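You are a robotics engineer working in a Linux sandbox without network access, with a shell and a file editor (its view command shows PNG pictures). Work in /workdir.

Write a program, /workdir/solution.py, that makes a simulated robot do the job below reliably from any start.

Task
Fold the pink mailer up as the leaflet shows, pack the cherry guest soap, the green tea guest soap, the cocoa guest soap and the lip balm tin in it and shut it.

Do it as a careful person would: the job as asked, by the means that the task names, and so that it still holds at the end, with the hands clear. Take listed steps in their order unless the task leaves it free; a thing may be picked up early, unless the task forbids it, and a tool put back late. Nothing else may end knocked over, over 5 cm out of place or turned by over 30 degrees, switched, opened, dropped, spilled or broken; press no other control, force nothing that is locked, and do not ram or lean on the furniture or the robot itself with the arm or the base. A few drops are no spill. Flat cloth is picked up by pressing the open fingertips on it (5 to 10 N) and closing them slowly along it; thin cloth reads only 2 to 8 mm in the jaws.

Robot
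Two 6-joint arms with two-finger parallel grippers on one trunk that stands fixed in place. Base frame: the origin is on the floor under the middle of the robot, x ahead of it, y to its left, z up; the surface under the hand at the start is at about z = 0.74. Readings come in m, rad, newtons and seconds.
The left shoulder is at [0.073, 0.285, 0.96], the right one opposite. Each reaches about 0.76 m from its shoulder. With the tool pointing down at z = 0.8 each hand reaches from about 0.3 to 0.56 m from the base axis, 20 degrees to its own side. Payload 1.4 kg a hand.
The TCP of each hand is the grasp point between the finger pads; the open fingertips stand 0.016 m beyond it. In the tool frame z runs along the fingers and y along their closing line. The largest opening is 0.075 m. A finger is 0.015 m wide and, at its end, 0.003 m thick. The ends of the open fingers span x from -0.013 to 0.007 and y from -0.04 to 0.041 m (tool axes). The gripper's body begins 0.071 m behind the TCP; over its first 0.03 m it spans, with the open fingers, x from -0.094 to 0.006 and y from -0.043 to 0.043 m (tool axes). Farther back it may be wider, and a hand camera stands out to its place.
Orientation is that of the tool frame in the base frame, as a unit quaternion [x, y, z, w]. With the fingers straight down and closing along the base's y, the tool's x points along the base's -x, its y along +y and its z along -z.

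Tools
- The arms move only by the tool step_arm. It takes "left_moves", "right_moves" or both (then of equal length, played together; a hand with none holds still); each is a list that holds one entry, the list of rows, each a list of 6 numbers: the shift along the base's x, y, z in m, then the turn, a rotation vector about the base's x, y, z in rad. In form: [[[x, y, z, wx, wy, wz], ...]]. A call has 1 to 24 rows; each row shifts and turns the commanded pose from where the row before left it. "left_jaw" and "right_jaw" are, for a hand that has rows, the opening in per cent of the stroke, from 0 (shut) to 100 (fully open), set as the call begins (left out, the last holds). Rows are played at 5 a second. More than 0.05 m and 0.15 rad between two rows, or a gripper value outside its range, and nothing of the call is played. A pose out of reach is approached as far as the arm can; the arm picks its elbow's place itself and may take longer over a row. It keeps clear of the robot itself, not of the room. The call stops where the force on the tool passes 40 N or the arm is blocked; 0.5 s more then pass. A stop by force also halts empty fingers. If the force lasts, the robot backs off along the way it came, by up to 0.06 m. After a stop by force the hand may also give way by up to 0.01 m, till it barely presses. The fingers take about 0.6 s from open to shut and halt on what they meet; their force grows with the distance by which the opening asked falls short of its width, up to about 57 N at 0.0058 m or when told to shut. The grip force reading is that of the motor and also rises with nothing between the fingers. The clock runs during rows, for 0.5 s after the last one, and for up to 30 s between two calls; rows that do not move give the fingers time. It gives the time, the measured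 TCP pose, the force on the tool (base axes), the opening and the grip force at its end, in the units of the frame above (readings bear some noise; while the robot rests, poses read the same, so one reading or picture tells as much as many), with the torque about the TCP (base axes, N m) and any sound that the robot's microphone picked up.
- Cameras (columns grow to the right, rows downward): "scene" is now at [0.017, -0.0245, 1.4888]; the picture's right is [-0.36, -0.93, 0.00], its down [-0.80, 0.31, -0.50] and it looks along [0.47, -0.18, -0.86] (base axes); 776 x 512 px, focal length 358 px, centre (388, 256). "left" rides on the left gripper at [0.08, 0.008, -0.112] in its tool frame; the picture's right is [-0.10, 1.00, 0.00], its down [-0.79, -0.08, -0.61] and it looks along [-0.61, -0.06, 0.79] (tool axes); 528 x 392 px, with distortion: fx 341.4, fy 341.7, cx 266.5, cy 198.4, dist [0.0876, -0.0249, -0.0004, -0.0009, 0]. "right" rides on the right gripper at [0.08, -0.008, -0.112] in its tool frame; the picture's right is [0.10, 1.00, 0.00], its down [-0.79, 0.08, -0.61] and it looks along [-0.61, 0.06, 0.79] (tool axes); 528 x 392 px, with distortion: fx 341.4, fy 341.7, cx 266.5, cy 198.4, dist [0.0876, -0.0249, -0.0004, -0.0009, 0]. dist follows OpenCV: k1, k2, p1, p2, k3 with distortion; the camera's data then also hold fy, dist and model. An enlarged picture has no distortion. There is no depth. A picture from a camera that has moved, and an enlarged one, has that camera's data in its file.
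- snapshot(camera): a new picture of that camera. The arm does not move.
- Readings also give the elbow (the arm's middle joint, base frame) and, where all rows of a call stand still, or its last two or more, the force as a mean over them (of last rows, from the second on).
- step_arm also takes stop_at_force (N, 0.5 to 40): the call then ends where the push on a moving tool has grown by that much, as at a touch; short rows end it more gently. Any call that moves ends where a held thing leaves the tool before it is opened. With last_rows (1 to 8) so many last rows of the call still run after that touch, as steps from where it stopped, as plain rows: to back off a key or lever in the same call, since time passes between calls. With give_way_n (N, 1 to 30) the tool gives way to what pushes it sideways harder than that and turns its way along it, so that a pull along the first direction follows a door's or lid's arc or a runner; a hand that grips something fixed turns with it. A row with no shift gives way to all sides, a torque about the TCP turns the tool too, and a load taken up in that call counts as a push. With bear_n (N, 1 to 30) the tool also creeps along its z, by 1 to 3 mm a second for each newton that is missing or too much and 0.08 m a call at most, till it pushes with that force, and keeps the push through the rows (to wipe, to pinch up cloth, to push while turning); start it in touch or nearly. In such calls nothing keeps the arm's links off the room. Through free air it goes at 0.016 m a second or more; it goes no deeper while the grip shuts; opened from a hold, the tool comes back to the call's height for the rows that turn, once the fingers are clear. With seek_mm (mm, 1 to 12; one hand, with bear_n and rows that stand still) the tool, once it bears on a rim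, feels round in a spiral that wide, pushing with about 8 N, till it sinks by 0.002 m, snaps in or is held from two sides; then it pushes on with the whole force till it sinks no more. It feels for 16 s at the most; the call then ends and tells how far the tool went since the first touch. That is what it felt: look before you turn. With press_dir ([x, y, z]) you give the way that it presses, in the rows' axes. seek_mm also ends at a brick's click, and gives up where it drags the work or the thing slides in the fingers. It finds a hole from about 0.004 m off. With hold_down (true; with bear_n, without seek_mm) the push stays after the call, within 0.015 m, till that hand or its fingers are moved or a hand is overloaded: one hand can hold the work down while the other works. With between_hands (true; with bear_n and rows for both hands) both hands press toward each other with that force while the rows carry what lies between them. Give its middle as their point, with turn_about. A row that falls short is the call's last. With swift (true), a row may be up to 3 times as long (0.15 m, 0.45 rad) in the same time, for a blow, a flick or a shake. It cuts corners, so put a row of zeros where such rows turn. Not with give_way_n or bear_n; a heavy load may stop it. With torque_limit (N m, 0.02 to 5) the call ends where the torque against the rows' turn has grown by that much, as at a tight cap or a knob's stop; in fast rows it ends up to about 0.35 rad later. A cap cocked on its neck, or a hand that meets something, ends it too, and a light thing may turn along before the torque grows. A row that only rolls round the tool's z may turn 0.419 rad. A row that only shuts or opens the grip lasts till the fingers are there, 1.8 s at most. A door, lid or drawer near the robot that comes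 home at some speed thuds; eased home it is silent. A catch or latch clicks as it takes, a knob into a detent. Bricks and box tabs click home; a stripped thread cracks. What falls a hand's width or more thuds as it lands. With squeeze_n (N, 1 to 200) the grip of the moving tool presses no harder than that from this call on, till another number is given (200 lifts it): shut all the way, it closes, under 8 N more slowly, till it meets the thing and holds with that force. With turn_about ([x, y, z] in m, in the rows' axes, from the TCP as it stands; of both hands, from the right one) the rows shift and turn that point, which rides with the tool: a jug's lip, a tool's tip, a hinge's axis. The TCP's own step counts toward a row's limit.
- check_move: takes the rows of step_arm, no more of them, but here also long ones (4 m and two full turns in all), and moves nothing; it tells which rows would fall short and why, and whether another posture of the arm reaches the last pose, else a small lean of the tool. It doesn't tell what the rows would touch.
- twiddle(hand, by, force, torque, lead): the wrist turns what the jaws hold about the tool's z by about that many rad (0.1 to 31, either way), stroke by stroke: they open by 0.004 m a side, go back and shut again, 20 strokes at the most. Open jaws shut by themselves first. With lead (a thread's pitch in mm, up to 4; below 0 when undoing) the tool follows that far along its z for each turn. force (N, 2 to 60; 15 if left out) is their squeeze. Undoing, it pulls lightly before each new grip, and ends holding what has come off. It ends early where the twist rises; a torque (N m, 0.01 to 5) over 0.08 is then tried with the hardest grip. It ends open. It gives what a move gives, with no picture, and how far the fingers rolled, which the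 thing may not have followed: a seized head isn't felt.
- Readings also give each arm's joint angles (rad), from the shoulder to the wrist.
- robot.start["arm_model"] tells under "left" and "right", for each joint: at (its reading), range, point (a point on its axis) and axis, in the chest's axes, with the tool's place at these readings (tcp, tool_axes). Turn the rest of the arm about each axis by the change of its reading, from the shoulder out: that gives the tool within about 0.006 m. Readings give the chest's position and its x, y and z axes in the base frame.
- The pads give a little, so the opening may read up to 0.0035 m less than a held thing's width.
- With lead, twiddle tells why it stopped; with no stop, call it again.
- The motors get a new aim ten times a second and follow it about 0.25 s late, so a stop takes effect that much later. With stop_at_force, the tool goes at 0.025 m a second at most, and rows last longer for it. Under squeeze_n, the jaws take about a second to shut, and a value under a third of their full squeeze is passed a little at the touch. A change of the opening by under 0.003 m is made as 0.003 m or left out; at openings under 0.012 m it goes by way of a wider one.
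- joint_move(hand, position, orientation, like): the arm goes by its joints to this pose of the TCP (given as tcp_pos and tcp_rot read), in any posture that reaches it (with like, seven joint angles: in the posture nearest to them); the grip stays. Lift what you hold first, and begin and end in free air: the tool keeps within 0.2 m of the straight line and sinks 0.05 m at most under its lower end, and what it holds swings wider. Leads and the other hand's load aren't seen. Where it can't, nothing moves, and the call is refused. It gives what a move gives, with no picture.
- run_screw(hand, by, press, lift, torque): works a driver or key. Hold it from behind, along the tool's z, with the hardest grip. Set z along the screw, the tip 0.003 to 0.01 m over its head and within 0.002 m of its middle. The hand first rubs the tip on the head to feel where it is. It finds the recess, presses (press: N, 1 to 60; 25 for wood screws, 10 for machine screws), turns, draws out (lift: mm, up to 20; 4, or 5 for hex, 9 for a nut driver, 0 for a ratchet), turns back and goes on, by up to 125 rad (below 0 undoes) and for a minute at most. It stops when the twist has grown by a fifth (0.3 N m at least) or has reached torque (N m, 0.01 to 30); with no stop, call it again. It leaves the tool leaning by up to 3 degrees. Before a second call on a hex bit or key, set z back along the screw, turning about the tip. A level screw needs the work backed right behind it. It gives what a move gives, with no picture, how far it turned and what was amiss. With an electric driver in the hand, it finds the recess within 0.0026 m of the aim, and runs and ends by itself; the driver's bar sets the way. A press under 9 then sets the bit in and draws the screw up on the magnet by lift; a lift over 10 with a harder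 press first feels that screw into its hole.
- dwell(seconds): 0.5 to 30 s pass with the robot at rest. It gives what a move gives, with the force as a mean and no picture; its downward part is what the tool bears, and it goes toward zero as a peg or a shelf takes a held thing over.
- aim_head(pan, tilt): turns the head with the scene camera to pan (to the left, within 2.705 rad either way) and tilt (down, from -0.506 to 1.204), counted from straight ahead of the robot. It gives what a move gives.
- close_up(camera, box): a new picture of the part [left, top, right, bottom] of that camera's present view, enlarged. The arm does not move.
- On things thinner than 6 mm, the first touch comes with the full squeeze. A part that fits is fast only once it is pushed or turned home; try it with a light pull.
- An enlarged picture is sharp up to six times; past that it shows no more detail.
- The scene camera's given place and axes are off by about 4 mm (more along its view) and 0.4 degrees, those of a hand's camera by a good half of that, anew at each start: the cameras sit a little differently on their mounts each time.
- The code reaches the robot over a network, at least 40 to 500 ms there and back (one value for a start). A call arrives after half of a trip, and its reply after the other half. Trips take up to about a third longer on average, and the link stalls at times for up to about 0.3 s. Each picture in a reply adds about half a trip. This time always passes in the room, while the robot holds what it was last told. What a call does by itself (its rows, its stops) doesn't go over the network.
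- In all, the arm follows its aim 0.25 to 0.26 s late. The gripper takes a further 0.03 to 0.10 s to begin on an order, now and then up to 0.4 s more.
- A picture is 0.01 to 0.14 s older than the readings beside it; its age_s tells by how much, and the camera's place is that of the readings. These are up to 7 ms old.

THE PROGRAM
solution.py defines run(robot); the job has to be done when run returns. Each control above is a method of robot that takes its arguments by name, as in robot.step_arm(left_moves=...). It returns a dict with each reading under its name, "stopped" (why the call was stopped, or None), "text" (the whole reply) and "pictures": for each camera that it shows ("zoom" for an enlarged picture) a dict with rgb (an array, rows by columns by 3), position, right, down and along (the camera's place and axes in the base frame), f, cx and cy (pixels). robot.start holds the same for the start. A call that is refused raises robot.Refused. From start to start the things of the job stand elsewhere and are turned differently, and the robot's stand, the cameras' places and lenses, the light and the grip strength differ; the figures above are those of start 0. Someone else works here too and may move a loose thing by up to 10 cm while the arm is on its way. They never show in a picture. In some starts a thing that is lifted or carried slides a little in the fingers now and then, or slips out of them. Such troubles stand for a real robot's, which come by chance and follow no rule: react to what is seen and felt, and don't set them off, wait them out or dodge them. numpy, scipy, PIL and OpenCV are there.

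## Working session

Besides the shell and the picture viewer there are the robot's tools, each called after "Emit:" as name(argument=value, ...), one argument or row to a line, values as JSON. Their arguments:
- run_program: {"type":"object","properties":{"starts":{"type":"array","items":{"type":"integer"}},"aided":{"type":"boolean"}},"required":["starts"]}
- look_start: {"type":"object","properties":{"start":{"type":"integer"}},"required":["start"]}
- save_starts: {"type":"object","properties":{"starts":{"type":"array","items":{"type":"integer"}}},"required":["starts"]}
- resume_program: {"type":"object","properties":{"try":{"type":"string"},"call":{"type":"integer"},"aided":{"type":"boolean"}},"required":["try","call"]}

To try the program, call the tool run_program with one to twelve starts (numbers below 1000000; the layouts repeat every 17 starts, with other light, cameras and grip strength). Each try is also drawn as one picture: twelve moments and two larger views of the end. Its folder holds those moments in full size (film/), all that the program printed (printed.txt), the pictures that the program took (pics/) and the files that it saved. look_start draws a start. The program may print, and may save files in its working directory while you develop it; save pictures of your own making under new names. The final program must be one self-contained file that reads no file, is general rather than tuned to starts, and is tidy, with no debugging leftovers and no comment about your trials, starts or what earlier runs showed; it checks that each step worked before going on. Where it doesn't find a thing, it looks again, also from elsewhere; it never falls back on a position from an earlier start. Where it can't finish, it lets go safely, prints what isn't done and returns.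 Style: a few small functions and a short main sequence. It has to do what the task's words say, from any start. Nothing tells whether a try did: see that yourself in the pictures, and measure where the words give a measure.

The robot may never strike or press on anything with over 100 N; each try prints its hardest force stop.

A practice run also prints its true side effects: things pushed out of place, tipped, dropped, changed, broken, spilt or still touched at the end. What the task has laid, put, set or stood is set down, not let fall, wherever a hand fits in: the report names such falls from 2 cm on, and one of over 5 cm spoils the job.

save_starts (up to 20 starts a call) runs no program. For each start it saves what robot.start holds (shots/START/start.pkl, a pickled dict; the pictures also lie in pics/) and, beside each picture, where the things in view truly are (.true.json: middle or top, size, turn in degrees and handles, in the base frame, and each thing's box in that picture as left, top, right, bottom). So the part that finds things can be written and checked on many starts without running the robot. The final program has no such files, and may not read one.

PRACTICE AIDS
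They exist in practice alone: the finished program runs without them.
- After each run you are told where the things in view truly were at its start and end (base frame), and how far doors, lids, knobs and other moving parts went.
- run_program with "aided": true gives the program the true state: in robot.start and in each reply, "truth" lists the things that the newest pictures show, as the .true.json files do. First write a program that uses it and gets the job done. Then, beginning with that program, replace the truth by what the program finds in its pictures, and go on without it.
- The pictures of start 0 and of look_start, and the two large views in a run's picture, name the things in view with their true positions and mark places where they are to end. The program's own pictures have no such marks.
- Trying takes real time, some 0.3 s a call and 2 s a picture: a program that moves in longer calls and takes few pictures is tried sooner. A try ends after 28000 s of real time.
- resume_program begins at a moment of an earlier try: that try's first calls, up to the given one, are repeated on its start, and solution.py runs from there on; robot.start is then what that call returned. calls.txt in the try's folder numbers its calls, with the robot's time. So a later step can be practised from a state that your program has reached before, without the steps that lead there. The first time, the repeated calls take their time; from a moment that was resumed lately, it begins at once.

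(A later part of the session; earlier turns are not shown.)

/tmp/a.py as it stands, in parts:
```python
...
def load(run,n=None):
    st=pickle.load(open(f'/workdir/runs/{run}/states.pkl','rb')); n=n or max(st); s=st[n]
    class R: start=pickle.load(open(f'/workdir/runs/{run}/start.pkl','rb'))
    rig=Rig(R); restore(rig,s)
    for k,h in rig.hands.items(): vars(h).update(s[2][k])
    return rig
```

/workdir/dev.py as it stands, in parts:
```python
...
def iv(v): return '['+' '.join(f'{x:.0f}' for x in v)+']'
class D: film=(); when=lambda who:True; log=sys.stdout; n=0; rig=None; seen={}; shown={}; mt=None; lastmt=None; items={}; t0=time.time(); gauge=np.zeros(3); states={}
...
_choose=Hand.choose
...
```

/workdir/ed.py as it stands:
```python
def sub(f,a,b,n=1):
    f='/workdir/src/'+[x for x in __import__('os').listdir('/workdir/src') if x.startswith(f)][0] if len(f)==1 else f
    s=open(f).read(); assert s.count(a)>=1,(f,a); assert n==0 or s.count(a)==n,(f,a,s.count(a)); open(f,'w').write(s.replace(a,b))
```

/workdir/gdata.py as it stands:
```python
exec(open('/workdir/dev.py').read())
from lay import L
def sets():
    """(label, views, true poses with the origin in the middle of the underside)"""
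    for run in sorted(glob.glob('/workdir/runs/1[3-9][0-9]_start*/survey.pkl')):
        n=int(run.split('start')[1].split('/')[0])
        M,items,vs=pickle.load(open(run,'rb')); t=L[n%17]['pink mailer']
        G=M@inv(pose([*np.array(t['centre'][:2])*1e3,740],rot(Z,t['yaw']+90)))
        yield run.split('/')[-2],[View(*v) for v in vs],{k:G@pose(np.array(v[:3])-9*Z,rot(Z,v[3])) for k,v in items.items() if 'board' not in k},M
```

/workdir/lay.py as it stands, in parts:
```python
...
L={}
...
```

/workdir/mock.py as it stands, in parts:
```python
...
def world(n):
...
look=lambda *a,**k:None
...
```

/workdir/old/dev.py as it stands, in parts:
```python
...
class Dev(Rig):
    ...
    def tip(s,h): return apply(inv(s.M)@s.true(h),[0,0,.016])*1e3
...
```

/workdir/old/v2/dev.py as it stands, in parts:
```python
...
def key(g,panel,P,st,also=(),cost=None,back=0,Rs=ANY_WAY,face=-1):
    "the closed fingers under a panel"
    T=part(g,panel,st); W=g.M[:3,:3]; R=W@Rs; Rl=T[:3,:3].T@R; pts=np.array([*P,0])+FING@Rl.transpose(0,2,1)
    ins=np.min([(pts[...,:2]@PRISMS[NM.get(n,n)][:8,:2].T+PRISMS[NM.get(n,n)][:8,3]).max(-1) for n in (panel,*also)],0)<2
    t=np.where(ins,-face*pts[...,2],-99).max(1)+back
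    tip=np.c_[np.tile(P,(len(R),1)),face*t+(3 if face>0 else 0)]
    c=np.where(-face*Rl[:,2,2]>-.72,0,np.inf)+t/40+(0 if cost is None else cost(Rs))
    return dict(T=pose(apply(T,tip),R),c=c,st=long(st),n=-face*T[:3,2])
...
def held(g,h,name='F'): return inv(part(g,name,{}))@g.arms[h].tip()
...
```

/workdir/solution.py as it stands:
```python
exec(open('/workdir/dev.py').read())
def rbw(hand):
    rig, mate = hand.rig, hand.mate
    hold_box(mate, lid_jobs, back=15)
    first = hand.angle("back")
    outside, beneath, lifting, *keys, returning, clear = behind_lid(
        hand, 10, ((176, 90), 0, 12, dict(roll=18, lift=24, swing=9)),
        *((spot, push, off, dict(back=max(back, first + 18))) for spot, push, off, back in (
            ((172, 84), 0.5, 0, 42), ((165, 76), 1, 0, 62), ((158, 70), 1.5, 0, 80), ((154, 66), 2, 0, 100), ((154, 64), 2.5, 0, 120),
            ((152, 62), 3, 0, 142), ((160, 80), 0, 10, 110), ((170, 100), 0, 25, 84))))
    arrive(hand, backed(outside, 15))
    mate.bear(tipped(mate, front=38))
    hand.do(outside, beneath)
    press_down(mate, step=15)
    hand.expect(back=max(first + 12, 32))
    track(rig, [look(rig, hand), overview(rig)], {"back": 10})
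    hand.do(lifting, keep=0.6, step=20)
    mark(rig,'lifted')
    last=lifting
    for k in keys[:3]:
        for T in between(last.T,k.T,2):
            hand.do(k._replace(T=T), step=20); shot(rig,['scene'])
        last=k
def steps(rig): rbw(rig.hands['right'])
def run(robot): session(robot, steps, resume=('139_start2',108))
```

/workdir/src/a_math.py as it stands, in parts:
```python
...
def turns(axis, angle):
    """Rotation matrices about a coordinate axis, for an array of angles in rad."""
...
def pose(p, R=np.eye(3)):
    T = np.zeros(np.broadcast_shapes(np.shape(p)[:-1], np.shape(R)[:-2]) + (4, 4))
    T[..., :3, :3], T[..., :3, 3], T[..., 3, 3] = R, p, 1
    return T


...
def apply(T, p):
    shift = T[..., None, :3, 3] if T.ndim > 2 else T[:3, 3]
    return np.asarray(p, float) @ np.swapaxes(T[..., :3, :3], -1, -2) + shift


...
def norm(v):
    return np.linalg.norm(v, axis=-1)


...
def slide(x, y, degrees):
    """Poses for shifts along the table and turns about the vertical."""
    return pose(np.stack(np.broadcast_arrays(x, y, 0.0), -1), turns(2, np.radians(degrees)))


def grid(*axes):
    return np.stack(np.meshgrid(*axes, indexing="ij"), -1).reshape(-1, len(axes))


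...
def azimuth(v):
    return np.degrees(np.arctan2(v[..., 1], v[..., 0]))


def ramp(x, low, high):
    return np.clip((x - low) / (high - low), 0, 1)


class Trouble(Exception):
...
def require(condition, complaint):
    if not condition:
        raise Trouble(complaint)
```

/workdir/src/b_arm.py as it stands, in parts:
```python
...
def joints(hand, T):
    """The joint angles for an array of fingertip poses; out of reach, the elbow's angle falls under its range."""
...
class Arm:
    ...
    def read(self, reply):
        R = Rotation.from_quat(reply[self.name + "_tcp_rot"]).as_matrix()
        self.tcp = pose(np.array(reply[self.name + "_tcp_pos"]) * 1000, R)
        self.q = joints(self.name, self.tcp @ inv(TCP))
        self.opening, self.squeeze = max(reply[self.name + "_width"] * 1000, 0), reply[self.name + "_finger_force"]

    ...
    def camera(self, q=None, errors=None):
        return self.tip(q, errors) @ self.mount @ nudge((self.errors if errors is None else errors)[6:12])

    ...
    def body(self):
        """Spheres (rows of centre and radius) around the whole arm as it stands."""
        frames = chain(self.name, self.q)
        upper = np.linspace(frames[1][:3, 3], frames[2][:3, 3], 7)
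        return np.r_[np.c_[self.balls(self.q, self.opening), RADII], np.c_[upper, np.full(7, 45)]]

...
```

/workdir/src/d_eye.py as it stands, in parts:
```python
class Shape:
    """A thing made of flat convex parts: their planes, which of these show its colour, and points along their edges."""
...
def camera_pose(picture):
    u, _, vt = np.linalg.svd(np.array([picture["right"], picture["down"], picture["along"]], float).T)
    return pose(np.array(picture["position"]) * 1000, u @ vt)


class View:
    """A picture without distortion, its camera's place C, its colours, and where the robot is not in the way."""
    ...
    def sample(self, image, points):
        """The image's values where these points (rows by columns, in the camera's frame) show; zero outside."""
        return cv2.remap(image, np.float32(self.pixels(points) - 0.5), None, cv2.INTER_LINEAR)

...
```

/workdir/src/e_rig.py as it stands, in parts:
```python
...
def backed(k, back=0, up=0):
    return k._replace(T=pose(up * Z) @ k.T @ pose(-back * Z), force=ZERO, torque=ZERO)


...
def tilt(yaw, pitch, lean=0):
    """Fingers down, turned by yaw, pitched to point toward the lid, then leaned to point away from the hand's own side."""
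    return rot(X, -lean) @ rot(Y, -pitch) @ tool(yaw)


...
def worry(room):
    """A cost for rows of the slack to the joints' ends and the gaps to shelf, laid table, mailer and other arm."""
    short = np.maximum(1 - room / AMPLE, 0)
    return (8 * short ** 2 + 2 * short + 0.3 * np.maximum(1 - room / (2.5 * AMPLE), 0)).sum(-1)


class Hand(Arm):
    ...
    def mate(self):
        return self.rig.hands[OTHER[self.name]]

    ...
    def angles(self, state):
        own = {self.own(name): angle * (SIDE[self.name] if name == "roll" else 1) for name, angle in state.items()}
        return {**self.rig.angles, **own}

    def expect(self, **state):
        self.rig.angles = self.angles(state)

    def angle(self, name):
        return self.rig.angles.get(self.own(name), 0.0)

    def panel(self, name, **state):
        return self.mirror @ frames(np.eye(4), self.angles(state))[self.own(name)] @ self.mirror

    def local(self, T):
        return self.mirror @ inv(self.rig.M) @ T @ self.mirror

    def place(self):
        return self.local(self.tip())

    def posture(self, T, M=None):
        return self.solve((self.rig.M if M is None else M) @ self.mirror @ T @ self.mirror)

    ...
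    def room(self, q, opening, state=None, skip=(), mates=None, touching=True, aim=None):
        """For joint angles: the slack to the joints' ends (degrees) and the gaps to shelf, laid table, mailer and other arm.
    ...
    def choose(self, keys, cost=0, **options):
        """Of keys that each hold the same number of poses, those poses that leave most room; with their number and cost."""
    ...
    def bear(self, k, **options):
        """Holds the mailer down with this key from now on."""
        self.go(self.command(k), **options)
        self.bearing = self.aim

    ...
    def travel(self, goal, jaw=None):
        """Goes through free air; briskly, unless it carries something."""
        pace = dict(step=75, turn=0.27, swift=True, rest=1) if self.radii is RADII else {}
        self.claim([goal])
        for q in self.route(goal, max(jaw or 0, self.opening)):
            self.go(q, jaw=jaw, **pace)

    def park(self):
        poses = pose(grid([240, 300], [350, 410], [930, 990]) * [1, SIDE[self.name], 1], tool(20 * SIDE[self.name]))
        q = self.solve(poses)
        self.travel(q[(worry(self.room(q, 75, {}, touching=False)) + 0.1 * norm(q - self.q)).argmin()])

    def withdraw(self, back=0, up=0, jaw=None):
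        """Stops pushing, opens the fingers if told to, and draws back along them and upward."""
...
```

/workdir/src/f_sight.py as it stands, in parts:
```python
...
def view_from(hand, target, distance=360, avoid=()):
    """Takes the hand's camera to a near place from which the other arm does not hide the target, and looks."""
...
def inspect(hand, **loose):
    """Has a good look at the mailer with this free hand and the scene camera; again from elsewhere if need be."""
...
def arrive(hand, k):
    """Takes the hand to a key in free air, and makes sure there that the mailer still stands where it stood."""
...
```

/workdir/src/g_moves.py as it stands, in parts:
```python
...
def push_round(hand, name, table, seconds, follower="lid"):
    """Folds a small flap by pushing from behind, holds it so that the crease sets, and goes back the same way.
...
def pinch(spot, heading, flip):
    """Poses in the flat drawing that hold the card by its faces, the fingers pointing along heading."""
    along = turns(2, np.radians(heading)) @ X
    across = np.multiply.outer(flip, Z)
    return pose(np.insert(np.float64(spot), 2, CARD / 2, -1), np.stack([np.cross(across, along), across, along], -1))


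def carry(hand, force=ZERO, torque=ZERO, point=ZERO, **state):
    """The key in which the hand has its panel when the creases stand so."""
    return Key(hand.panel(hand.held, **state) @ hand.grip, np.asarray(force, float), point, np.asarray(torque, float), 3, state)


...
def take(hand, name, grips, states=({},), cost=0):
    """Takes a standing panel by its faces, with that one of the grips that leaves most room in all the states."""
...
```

```bash
cd /workdir && cat > src/j_goods.py <<'E'


# The goods' colours and the spread about them, as red, blue and light of a view. The soaps wear a white band.
TIN = "lip balm tin"
COLOURS = {"cherry soap": [(0.46, 0.14, -0.1), (0.12, 0.15, 0.8)], "green tea soap": [(-0.14, -0.51, 0.1), (0.2, 0.25, 0.9)],
           "cocoa soap": [(0.33, -0.21, -0.6), (0.12, 0.1, 0.55)], TIN: [(0.74, 0.22, -0.6), (0.3, 0.22, 0.6)]}
WHITE = [(0.05, -0.05, 0.3), (0.14, 0.14, 0.65)]
SOAP = Shape([[(-31, -21), (31, -21), (31, 21), (-31, 21)]], 18)
DISC = Shape([[rot(Z, a)[:2, 0] * 16 for a in range(0, 360, 20)]], 1)
PLAN = grid(np.arange(150, 800, 2.5), np.arange(-750, 750, 2.5), [TABLE + 23]).reshape(260, 600, 3)


def likeness(view, colour):
    d = sum(((image - middle) / spread) ** 2 for image, middle, spread in zip((view.red, view.blue, view.light), *colour))
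    return 1 / (1 + d * d)


def stencils(name, yaw):
    """Weights for a thing's own colour and for white around its middle, seen from above."""
    u, v, _ = abs(grid(np.arange(-20, 21), np.arange(-20, 21), [0]).reshape(41, 41, 3) * 2.5 @ rot(Z, yaw)).transpose(2, 0, 1)
    r = np.hypot(u, v) - 16 if name == TIN else np.maximum(u - 31, v - 21)
    ring, own, band = (np.float32(m / m.sum()) for m in ((r > 4) & (r < 14), (r < 0) & (u > 15) | (r < 0) & (name == TIN), (r < 0) & (u < 13)))
    return (own - 2 * ring, -0.3 * ring) if name == TIN else (own - 1.5 * ring, band - ring - 0.5 * own)


def spot(name, views):
    """Where on the table the pictures show this thing best (the middle of its underside), and how well."""
    sums = np.zeros((3, *PLAN.shape[:2]), np.float32)
    for view in views:
        points = apply(inv(view.C), PLAN)
        weight = view.sample(view.free, points) * (points[..., 2] > 60) * (view.f * (view.C[2, 3] - TABLE) / norm(points) ** 2) ** 2
        sums += weight * [view.sample(image, points) for image in (likeness(view, COLOURS[name]), likeness(view, WHITE), view.free)]
    own, white = sums[:2] / (sums[2] + 0.01)
    yaws = [0] if name == TIN else range(0, 180, 10)
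    scores = np.array([[cv2.filter2D(image, -1, k) for image, k in zip((own, white), stencils(name, yaw))] for yaw in yaws])
    scores = scores.sum(1) if name == TIN else scores.min(1) + 0.2 * scores.max(1)
    k, i, j = np.unravel_index(scores.argmax(), scores.shape)
    D.scores = scores.max(0)
    return pose(PLAN[i, j] - 18 * Z, rot(Z, yaws[k])), scores.max()


def measure(name, views, T):
    """The thing's place near T by its edges, and the share of them that fits."""
    shape, top = (DISC, pose(17 * Z)) if name == TIN else (SOAP, np.eye(4))
    images = [np.maximum(likeness(view, COLOURS[name]), likeness(view, WHITE) * (name != TIN)) for view in views]
    x, _, _, share = fit(shape, views, images, lambda x: (T @ pose(x[3] * Z) @ slide(*x[:3]) @ top)[None], [6, 6, 8, 4], (6, 4, 3, 2, 2))
    return T @ pose(x[3] * Z) @ slide(*x[:3]), share
E
cat > t.py <<'E'
exec(open('/workdir/gdata.py').read())
KEY={'cherry soap':'cherry guest soap','green tea soap':'green tea guest soap','cocoa soap':'cocoa guest soap',TIN:TIN}
def second(T):
    s=D.scores.copy(); s[norm(PLAN[...,:2]-T[:2,3])<40]=0; return s.max()
for lab,views,true,M in sets():
    if lab.startswith('137') and lab!='137_start0': continue
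    t0=time.time(); o=lab
    for k in COLOURS:
        T,s=spot(k,views); tr=true[KEY[k]]; s2=second(tr)
        near=sorted(views,key=lambda v:-v.sample(v.free,apply(inv(v.C),tr[:3,3])[None,None])[0,0]*v.f/norm(v.C[:3,3]-tr[:3,3]))[:2]
        T2,sh=measure(k,near,T); e=lambda T:iv([*(T[:3,3]-tr[:3,3]),(azimuth(T[:3,0])-azimuth(tr[:3,0])+90)%180-90 if k!=TIN else 0])
        o+=f' | {k[:3]} {s:.2f}/{s2:.2f} {e(T)}{e(T2)}{sh:.1f}'
    print(o,f'{time.time()-t0:.1f}s')
E
python3 t.py; python3 - <<'E'
import pickle
r=pickle.load(open('/workdir/runs/120_start0/rec.pkl','rb'))
print(r[0].keys() if isinstance(r[0],dict) else 0,len(r[1]),[type(x) for x in r[1][0]],len(r[2]),[type(x) for x in r[2][0]],r[3].shape,r[4].keys())
E
sed -n 1,40p runs/120_start0/solution.py
```

```text
137_start0 | che 0.79/0.20 [1 -2 -3 -2][-2 -3 -3 -0]0.5 | gre 0.91/0.16 [2 -3 -3 -2][3 -3 -3 -0]0.6 | coc 1.03/0.14 [1 -1 -3 0][-0 0 -0 -0]0.5 | lip 0.52/0.04 [2 -2 -3 0][5 -3 -5 0]1.0 2.2s
139_start1 | che 0.94/0.18 [1 2 -3 2][-1 2 0 0]0.8 | gre 0.87/0.14 [1 2 -3 2][-0 3 1 -0]0.7 | coc 0.91/0.14 [-0 -0 -3 -1][3 7 -7 -1]0.5 | lip 0.50/0.11 [2 1 -3 0][1 1 -1 0]0.7 2.4s
139_start10 | che 0.78/0.19 [2 1 -3 2][4 -1 -3 -0]0.7 | gre 0.90/0.15 [6 -1 -3 2][10 -3 -5 -0]0.8 | coc 1.04/0.12 [-0 -3 -3 -1][-3 -3 -1 0]0.7 | lip 0.51/0.02 [2 -4 -3 0][1 -4 -2 0]0.9 2.3s
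139_start2 | che 0.71/0.15 [2 0 -3 0][4 2 -3 -1]0.5 | gre 0.91/0.11 [4 -2 -3 0][7 -0 -4 -0]0.6 | coc 0.78/0.14 [-1 -2 -3 -1][-1 1 1 -1]0.5 | lip 0.39/0.00 [-4 -2 -3 0][-2 -1 2 0]0.6 2.2s
139_start5 | che 0.92/0.16 [-1 -1 -3 4][-1 2 -1 1]0.6 | gre 0.98/0.12 [-3 -1 -3 4][-2 1 1 0]0.9 | coc 0.79/0.15 [4 -1 -3 -0][8 -1 -3 0]0.4 | lip 0.52/0.01 [4 0 -3 0][3 -1 -1 0]0.9 2.2s
dict_keys(['stopped', 'text', 'clock', 'left_tcp_pos', 'left_tcp_rot', 'left_force', 'left_moment', 'left_width', 'left_finger_force', 'left_joint angles', 'left_elbow', 'right_tcp_pos', 'right_tcp_rot', 'right_force', 'right_moment', 'right_width', 'right_finger_force', 'right_joint angles', 'right_elbow', 'chest position', 'chest axes', 'head pan, tilt', 'truth', 'pictures', 'arm_model']) 24 [<class 'str'>, <class 'dict'>, <class 'dict'>] 18 [<class 'str'>, <class 'numpy.ndarray'>, <class 'numpy.ndarray'>, <class 'numpy.ndarray'>] (4, 4) dict_keys(['left', 'right'])
exec(open('/workdir/dev.py').read())
class Rec:
    def __init__(s,r): s.r,s.start,s.Refused,s.pics=r,r.start,r.Refused,[]
    def __getattr__(s,k):
        def f(**kw):
            r=getattr(s.r,k)(**kw); s.last=r
            if k=='close_up': s.pics.append((kw['camera'],dict(r),{h:(a.q,a.opening) for h,a in s.g.arms.items()}))
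            return r
        return f
def run(robot):
    t0=time.time(); log=open('log.txt','w'); P=lambda *a:print(f'{time.time()%10000:.0f}',*a,file=log,flush=True)
    R=Rec(robot); g=R.g=Rig(R); p=robot.start['pictures']['scene']; g.scene=camera_pose(p)
    v=View(p,g.scene,np.concatenate([a.body() for a in g.arms.values()]))
    g.M,sc=seek_mailer([v],pose([400,-50,TABLE]),{},200,60); P('start',sc)
    def fly(h,q,jaw=None):
        way=g.route(h,q,75); a=g.arms[h]; c0=g.reply['clock']
        for w in way: ok=g.go(h,w,step=90,turn=.3,swift=True,rest=1,jaw=jaw)
        P('  fly',h,len(way),ok,f"{g.reply['clock']-c0:.1f}s",np.degrees(a.q-a.aim),g.reply['stopped'])
    pk=lambda h:joints(h,pose([300,380*SIDE[h],930],tool(20*SIDE[h])))
    fly('right',pk('right')); sights=[]
    for h in SIDE:
        for q in viewpoints(g,h,9):
            fly(h,q); v=look(g,h); s=place_camera(v,g.M,[20]*3+[.07]*3)
            if s: sights.append((h,g.arms[h].q,*s)); P(h,fit_errors(g,sights))
            else: P(h,'poor')
        fly(h,pk(h))
    look(g,'scene'); look(g,'scene',0)
    for t in R.last.get('truth',[])+robot.start['truth']:
        if ('soap' in t['name'] or 'tin' in t['name']) and 'goal' not in t['name'] and t['name'] not in vars(R):
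            vars(R)[t['name']]=1; c=np.array(t['centre'])*1e3; h='left' if c[1]>g.M[1,3] else 'right'; a=g.arms[h]
            Rs=np.array([rot(Z,t['yaw']+y)@rot(Y,-25)@tool(f) for y in (90,-90) for f in (0,180)]); q=a.solve(pose(c+[0,0,90],Rs))
            fly(h,q[worry(g.room(h,q,75)).argmin()]); look(g,h)
    pickle.dump((robot.start,R.pics,sights,g.M,{h:a.errors for h,a in g.arms.items()}),open('rec.pkl','wb')); P('end',g.reply['clock'],time.time()-t0)
```

```bash
cd /workdir && cat > src/j_goods.py <<'E'


# The goods: their place on the box's floor, and their colour and its spread as red, blue and light of a view.
TIN = "lip balm tin"
SLOTS = {"cherry soap": (24, 52), "green tea soap": (24, 0), "cocoa soap": (24, -52), TIN: (-31, 0)}
COLOURS = {"cherry soap": [(0.47, 0.14, -0.1), (0.11, 0.15, 0.8)], "green tea soap": [(-0.14, -0.51, 0.1), (0.25, 0.25, 0.9)],
           "cocoa soap": [(0.34, -0.21, -0.6), (0.13, 0.1, 0.55)], TIN: [(0.76, 0.22, -0.6), (0.3, 0.22, 0.6)]}
BAND = [(0.06, -0.05, 0.3), (0.14, 0.14, 0.65)]
BOARD, THICK = 8, 18
PLAN = grid(np.arange(150, 800, 2.5), np.arange(-750, 750, 2.5), [TABLE + THICK]).reshape(260, 600, 3)


def likeness(view, colour):
    d = sum(((image - middle) / spread) ** 2 for image, middle, spread in zip((view.red, view.blue, view.light), *colour))
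    return 1 / (1 + d * d)


def stencils(name, yaw):
    """Weights around a thing's middle, seen from above, for its own colour and for that of a soap's band."""
    u, v, _ = abs(grid(np.arange(-20, 21), np.arange(-20, 21), [0]).reshape(41, 41, 3) * 2.5 @ rot(Z, yaw)).transpose(2, 0, 1)
    r = np.hypot(u, v) - 16 if name == TIN else np.maximum(u - 31, v - 21)
    inside = ramp(r, 1.2, -1.2)
    ring, own, band = (np.float32(m / m.sum()) for m in (ramp(r, 2, 5) * (r < 11), inside * ramp(u, 12, 15), inside * ramp(u, 15, 12)))
    return [np.float32(inside / inside.sum()) - 2 * ring] if name == TIN else [own - ring, band - 0.7 * ring - 0.5 * own]


def spot(name, views, level):
    """Where the pictures show this thing best, if it lies so high above the table: the middle of its underside, and a score."""
    sums = np.zeros((3, *PLAN.shape[:2]), np.float32)
    for view in views:
        points = apply(inv(view.C), PLAN + level * Z)
        weight = view.sample(view.free, points) * (points[..., 2] > 60) * (view.f * (view.C[2, 3] - TABLE) / norm(points) ** 2) ** 2
        sums += weight * [view.sample(image, points) for image in (likeness(view, COLOURS[name]), likeness(view, BAND), view.free)]
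    images, yaws = sums[:2] / (sums[2] + 0.01), [0] if name == TIN else range(0, 180, 6)
    scores = np.array([[cv2.filter2D(image, -1, k) for image, k in zip(images, stencils(name, yaw))] for yaw in yaws])
    scores = 1.5 * scores[:, 0] if name == TIN else scores.min(1) + 0.3 * scores.max(1)
    k, i, j = np.unravel_index(scores.argmax(), scores.shape)
    D.scores = scores.max(0)
    return pose(PLAN[i, j] + (level - THICK) * Z, rot(Z, yaws[k])), scores.max()
E
cat > t.py <<'E'
exec(open('/workdir/gdata.py').read())
KEY={'cherry soap':'cherry guest soap','green tea soap':'green tea guest soap','cocoa soap':'cocoa guest soap',TIN:TIN}
def second(T):
    s=D.scores.copy(); s[norm(PLAN[...,:2]-T[:2,3])<40]=0; return s.max()
def err(k,T,tr): return iv([*(T[:2,3]-tr[:2,3]),(azimuth(T[:3,0])-azimuth(tr[:3,0])+90)%180-90 if k!=TIN else 0])
ims=[]
for n in (0,1,4,12,14):
    start,pics,sights,M,errors=pickle.load(open(f'runs/120_start{n}/rec.pkl','rb'))
    arms={h:Arm(h,start) for h in SIDE}; t=L[n]['pink mailer']; G=M@inv(pose([*np.array(t['centre'][:2])*1e3,740],rot(Z,t['yaw']+90)))
    tr={t['name']:G@pose(np.array(t['centre'])*1e3-9*Z,rot(Z,t['yaw']+90)) for p in pics for t in p[1].get('truth',[]) if t['name'] in KEY.values()}
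    o=f'{n}'
    for cam,r,st in pics[-4:]:
        if cam=='scene': continue
        for h,a in arms.items(): a.q,a.opening=st[h]; a.errors=errors[h]
        a=arms[cam]; pic=r['pictures']['zoom']; a.q=joints(cam,camera_pose(pic)@inv(a.mount)); v=View(pic,a.camera(),np.concatenate([a.body() for a in arms.values()]))
        k=min((k for k in KEY if KEY[k] in tr),key=lambda k:norm(tr[KEY[k]][:2,3]-a.tip()[:2,3])); t0=time.time()
        T,s=spot(k,[v],8); o+=f' | {k[:3]} {s:.2f}/{second(tr[KEY[k]]):.2f} {err(k,T,tr[KEY[k]])}'
        ims.append(np.uint8(pic['rgb'][:392]*(0.5+0.5*v.free[:392,:,None])))
    print(o,f'{time.time()-t0:.1f}')
cv2.imwrite('pics/m.png',cv2.resize(np.vstack([np.hstack(ims[i:i+4]) for i in (0,4)])[...,::-1],None,fx=.6,fy=.6))
# false positives with the folded box in view
for f in sorted(glob.glob('runs/139_start5/track*.pkl'))[-8:]:
    vs=[View(*v) for v in pickle.load(open(f,'rb'))[-1]]; M=pickle.load(open(f,'rb'))[1]; o=''
    for k in KEY:
        for v in vs:
            spot(k,[v],8); o+=f' {D.scores[norm(PLAN[...,:2]-M[:2,3])<230].max():.2f}'
        o+=' |'
    print(o)
E
python3 t.py
```

```text
0 | che 0.59/0.26 [5 2 -2] | gre 0.77/0.21 [6 3 -2] | coc 0.60/0.05 [0 0 2] | lip 0.97/0.02 [1 2 0] 0.0
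1 | che 0.70/0.24 [1 -1 0] | gre 0.96/0.23 [4 -1 0] | coc 0.88/0.16 [2 -0 -1] | lip 0.92/0.03 [5 -2 0] 0.0
4 | che 0.80/0.24 [1 0 2] | gre 0.93/0.22 [0 3 2] | coc 1.03/0.12 [1 2 4] | lip 0.95/0.04 [-2 -1 0] 0.0
12 | gre 0.92/0.92 [197 181 -71] | gre 1.02/1.02 [212 184 -71] | lip 0.03/0.03 [-308 -132 0] | che 0.26/0.26 [245 -394 73] 0.5
14 | che 0.94/0.23 [2 -3 2] | gre 1.00/0.21 [2 0 2] | coc 0.99/0.12 [6 -1 0] | lip 1.06/0.03 [6 -1 0] 0.0
 0.06 0.07 | 0.06 0.03 | 0.10 0.05 | 0.00 0.03 |
 0.17 0.08 | 0.15 0.04 | 0.21 0.05 | 0.01 0.04 |
 0.15 0.08 | 0.17 0.04 | 0.17 0.07 | 0.01 0.04 |
 0.09 0.10 | 0.04 0.05 | 0.04 0.07 | 0.06 0.11 |
 0.09 0.08 | 0.02 0.05 | 0.02 0.06 | 0.01 0.04 |
 0.11 0.10 | 0.07 0.05 | 0.09 0.06 | 0.06 0.03 |
 0.09 0.13 | 0.04 0.05 | 0.03 0.06 | 0.02 0.04 |
 0.17 0.10 | 0.04 0.04 | 0.04 0.04 | 0.06 0.04 |
```

View /workdir/pics/m.png

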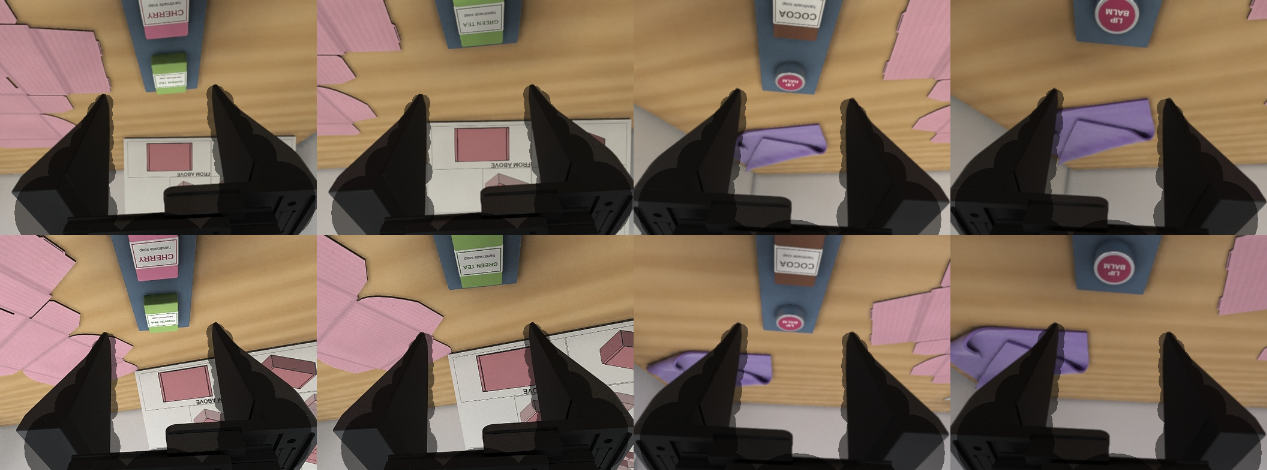

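```bash
cd /workdir && sed -i '/D.scores = scores.max(0)/d' src/j_goods.py && cat >> src/j_goods.py <<'E'


def in_box(rig, T):
    return (abs((inv(rig.M) @ T)[:2, 3]) < [55, 88]).all()


def sight(rig, name, view):
    """Notes the thing's place if the view shows it: on its board, on the bare table or in the box."""
    T, score = spot(name, [view], BOARD)
    around = apply(inv(view.C) @ T, [[rot(Z, a) @ [37, 0, -4] for a in range(0, 360, 20)]])
    level = CARD if in_box(rig, T) else 0 if view.sample(view.wood, around).mean() > 0.4 else BOARD
    if level != BOARD:
        T, score = spot(name, [view], level)
    if score > 0.42:
        rig.goods[name] = T
    return score > 0.42


def find(rig, name):
    """Looks for the thing where it was seen last, then all over the table."""
    last, tried = rig.goods[name][:3, 3], []
    for target in (last, last, *sorted(grid([330, 480], [-440, -220, 0, 220, 440], [TABLE]), key=lambda p: norm(p - last))):
        hand = rig.hands["left" if target[1] > rig.M[1, 3] / 2 else "right"]
        if sight(rig, name, view_from(hand, target, avoid=tried)):
            return
        tried = [hand.q]
    raise Trouble(f"the {name} is not found")


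def pack_keys(hand, name):
    """Keys to hover before the thing, take it, lift it, hold it over its slot and lay it there; and their cost.
    The jaws close across a soap, and in the box along the row of soaps."""
    rig = hand.rig
    yaw, pitch, flip, lean = np.radians(grid(range(0, 360, 20 if name == TIN else 180), range(0, 41, 5), (0, 180), (-8, -4, 0, 4, 8)).T)
    grip = pose(5 * Z, turns(1, -pitch) @ turns(2, flip) @ DOWN)
    taken = Key(hand.local(rig.goods[name] @ pose(ZERO, turns(2, yaw)) @ grip), ZERO, ZERO, ZERO, 70, {})
    laid = Key(hand.local(rig.M @ pose([*SLOTS[name], CARD], turns(0, lean)) @ grip), ZERO, ZERO, ZERO, 50, {})
    cost = 6 * abs(lean) + pitch + 0.3 * norm(hand.posture(backed(taken, 55).T) - hand.q)
    return hand.choose([backed(taken, 55), taken, backed(taken, up=85), backed(laid, up=90), laid], cost, mates=())[::2]


def pick(hand, name, width):
    """Takes and lifts the thing after a close look; returns the key that lays it in its slot as it is held."""
    for attempt in range(4):
        hover, taken, lifted, _, laid = pack_keys(hand, name)[0]
        if attempt and norm((hand.posture(hover.T) - hand.aim) * WEIGHTS) < 0.4:
            break
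        hand.travel(hand.posture(hover.T), hover.jaw)
        require(attempt < 3 and sight(hand.rig, name, look(hand.rig, hand)), f"the {name} is not where it was")
    hand.do(backed(taken, 24), keep=0.5, step=20)
    hand.do(taken, keep=1, step=10)
    hand.go(jaw=0, rest=5, squeeze_n=15)
    require(abs(hand.opening - width) < 3.5, f"the {name} is not gripped")
    laid = laid._replace(T=laid.T @ pose((inv(taken.T) @ hand.place())[:3, 3] * [1, 0, 1]), jaw=None)
    hand.radii = np.where(AT_TIP, 30, RADII)
    hand.do(lifted, keep=1)
    return laid


def pack(rig, name):
    hand, width = min(rig.hands.values(), key=lambda hand: pack_keys(hand, name)[1]), 37 if name == TIN else 41.5
    laid = pick(hand, name, width)
    arrive(hand, backed(laid, up=90))
    for up, keep in ((35, 0.5), (10, 1)):
        require(abs(hand.opening - width) < 5, f"the {name} has slipped out")
        hand.do(backed(laid, up=up), keep=keep, step=20)
    hand.do(laid._replace(force=-2 * Z), keep=1, step=5)
    hand.go(jaw=width + 9, rest=2)
    hand.radii, rig.goods[name] = RADII, rig.M @ pose([*SLOTS[name], CARD])
    hand.do(backed(laid, 100), keep=0.7)
    hand.idle = True
    if not sight(rig, name, look(rig, hand)):
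        find(rig, name)
    require(in_box(rig, rig.goods[name]), f"the {name} is not in the box")


def pack_goods(rig):
    for name in SLOTS:
        if name not in rig.packed:
            find(rig, name)
            if not in_box(rig, rig.goods[name]):
                pack(rig, name)
            rig.packed.append(name)
E
cat > src/k_lid.py <<'E'


TUCK_GRIPS = grid([283], [0, 25], range(170, 231, 10), [1, -1])
TUCK_GRIPS = pinch(TUCK_GRIPS[:, :2], *TUCK_GRIPS[:, 2:].T)
TUCK_FOLD = [dict(tuck=tuck, lid=lid) for tuck, lid in ((8, 0), (35, 2), (60, 3), (85, 3))]


def hold_tuck(hand, states):
    """Takes the tuck from above and presses the box down through the upright lid."""
    if hand.held != "tuck":
        take(hand, "tuck", TUCK_GRIPS, states)
    hand.bear(carry(hand, -9 * Z, **states[0]))
    hand.expect(**states[0])


def fold_wing(hand):
    first = hand.angle("wing")
    push_round(hand, "wing", [(angle, 189, 91.4 + out, push, off, 0) for angle, out, push, off in (
        (first, 44, 0, 10), (first + 22, 44, 2.5, 0), (max(55, first + 30), 44, 2.5, 0), (max(88, first + 40), 44, 2.5, 0),
        (122, 42, 2, 0), (154, 40, 2, 0))], 4)
    inspect(hand, wing=20)
    require(hand.angle("wing") > 77, f"the {hand.name} wing does not stay in")


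def fold_tuck(hand):
    """Bends the tuck forward and holds it so that its crease sets."""
    hand.bearing = None
    hand.do(*[carry(hand, [1.5, 0, -6], -130 * Y, 32 * Z, **state) for state in TUCK_FOLD[1:]], step=20, rest=12)
    hand.do(carry(hand, tuck=50, lid=0), step=20)
    hand.expect(tuck=50, lid=0)
    hand.withdraw(jaw=40, back=50)


def vee(lid, tuck, pitch, along, more, down):
    """One finger behind the lid and one on the tuck, this far along it: they squeeze the two to a wedge and carry it."""
    def way(angle):
        return rot(-Y, angle) @ Z

    top, out = np.array([64, 0, 64.8]) + 123.7 * way(lid), along * way(lid + tuck) + 1.5 * way(lid + tuck - 90)
    across = way(90 + pitch)
    jaw = max((out @ way(lid + 90) + 1.5) / (across @ way(lid + 90)), out @ across + 1.5) + more
    return key(top + out - across * jaw / 2, tilt(-90, pitch), [-0.3 * down * (lid > 5), 0, -down], jaw=jaw, lid=lid, tuck=tuck)


def closing_keys():
    """The tuck is bent far back so that its edge passes inside the front wall, and let out again as the lid comes down."""
    return [vee(*row) for row in ((0, 52, 22, 40, 10, 0), (0, 90, 20, 38, 8, 2), (5, 120, 20, 38, 0, 2), (14, 145, 20, 36, 0, 3),
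                                  (22, 163, 22, 34, 0, 4), (35, 163, 33, 34, 0, 5), (48, 160, 42, 34, 0, 4), (58, 140, 38, 32, 0, 3),
                                  (66, 125, 30, 26, 0, 3), (75, 112, 20, 22, 0, 3))]


def pressing_keys():
    return [key((u, 0, z), tilt(-90, 8), -down * Z, 30 * Y, jaw=60, lid=85, tuck=92)
            for u, z, down in ((-30, 95, 0), (-36, 80, 3), (-36, 66, 6), (-36, 66, 14))]


def shut_lid(hand):
    first, *keys = closing_keys()
    arrive(hand, backed(first, 22)._replace(jaw=42))
    hand.do(first, step=12, squeeze_n=200)
    for k in keys + pressing_keys():
        hand.do(k, jaw=k.jaw, step=12, rest=1)
    hand.expect(lid=88, tuck=90, wing=90)
    hand.mate.expect(wing=90)
    hand.withdraw(up=70)
    inspect(hand, lid=20)
    require(hand.angle("lid") > 84, "the lid does not stay shut")


def lid_cost(hand):
    return worry(np.min([hand.room(hand.posture(k.T), k.jaw, mates=()) for k in closing_keys()], 0))


def end_jobs(hand):
    return [(hand, k) for k in (key((24, 20, 8), tilt(0, 30)), key((-31, 0, 8), tilt(0, 10)), *closing_keys()[::4],
                                *(Key(hand.panel("tuck", **state) @ pinch((283, 25), 200, 1), ZERO, ZERO, ZERO, 3, {}) for state in TUCK_FOLD[::3]))]


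def close_box(rig):
    hands = list(rig.hands.values())
    for hand in hands:
        if hand.angle("wing") < 77:
            if hand.held:
                hand.withdraw(jaw=40, back=50)
                hand.idle = True
            hold_tuck(hand.mate, TUCK_FOLD)
            fold_wing(hand)
    if rig.angles.get("tuck", 0) < 35:
        hand = next((hand for hand in hands if hand.held), hands[0])
        hold_tuck(hand, TUCK_FOLD)
        hand.mate.park()
        fold_tuck(hand)
    hand = min(hands, key=lid_cost)
    hand.mate.park()
    shut_lid(hand)
E
python3 - <<'E'
from ed import sub
sub('e','self.random, self.heard = np.random.default_rng(0), ""','self.random, self.heard, self.locked, self.packed = np.random.default_rng(0), "", [], []')
E
cat > t.py <<'E'
import sys; sys.argv=['x']
src=open('/workdir/mock.py').read().split("if __name__")[0]; exec(src)
rig=world(14)
for h in rig.hands.values(): h.park()
def erect(rig,x,y,yaw):
    rig.M=pose([x,y,740],rot(Z,yaw))
    for h in rig.hands.values(): h.expect(outer=90, top=88, inner=92, front_ear=90, back_ear=90, front=88, back=88)
for x,y,yaw in ((405,-40,0),(380,0,0),(420,0,0),(405,-120,0),(405,-120,-12),(405,-120,12)):
    erect(rig,x,y,yaw); o=f'{x,y,yaw}'
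    for h in rig.hands.values():
        for st in (TUCK_FOLD[:1],TUCK_FOLD):
            keys=[Key(h.panel('tuck',**s)@TUCK_GRIPS,ZERO,ZERO,ZERO,3,s) for s in st]
            ks,i,c=_choose(h,[backed(keys[0],48)._replace(jaw=45),*keys],0,skip=['tuck','lid'],mates=())
            o+=f' {h.name[0]}{iv(grid([0, 25], range(170, 231, 10), [1, -1])[i])}{c:.1f}'
        o+=f' V{lid_cost(h):.1f}'
    print(o)
h=rig.hands['left']; print([ (iv(k.T[:3,3]),round(k.jaw)) for k in closing_keys()]); print(pressing_keys()[0].T)
E
python3 t.py
```

```text
(405, -40, 0) l[0 230 -1]0.0 l[25 210 -1]1.7 V268.6 r[0 230 -1]0.0 r[25 200 -1]8.7 V0.1
(380, 0, 0) l[0 230 -1]0.0 l[25 200 -1]3.3 V0.2 r[0 230 -1]0.0 r[25 200 -1]3.3 V0.2
(420, 0, 0) l[0 230 -1]0.0 l[0 210 -1]3.1 V5.6 r[0 230 -1]0.0 r[0 210 -1]3.1 V5.6
(405, -120, 0) l[25 230 -1]0.0 l[0 230 -1]0.2 V6305.5 r[0 220 1]0.1 r[25 230 1]12.9 V0.0
(405, -120, -12) l[25 220 1]6.8 l[25 220 1]6.8 V4741.8 r[0 230 -1]0.0 r[25 190 -1]10.3 V0.1
(405, -120, 12) l[0 230 -1]0.0 l[0 220 -1]0.1 V8347.7 r[0 210 1]4.3 r[0 220 1]5.9 V0.0
[('[54 0 223]', 45), ('[50 0 199]', 50), ('[39 0 174]', 39), ('[32 0 156]', 26), ('[25 0 148]', 13), ('[8 0 137]', 13), ('[-8 0 122]', 15), ('[-23 0 107]', 25), ('[-33 0 97]', 29), ('[-36 0 81]', 39)]
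[[ -0.    1.    0.1 -59.7]
 [  1.    0.    0.   -0. ]
 [ -0.    0.1  -1.   90.8]
 [  0.    0.    0.    1. ]]
```

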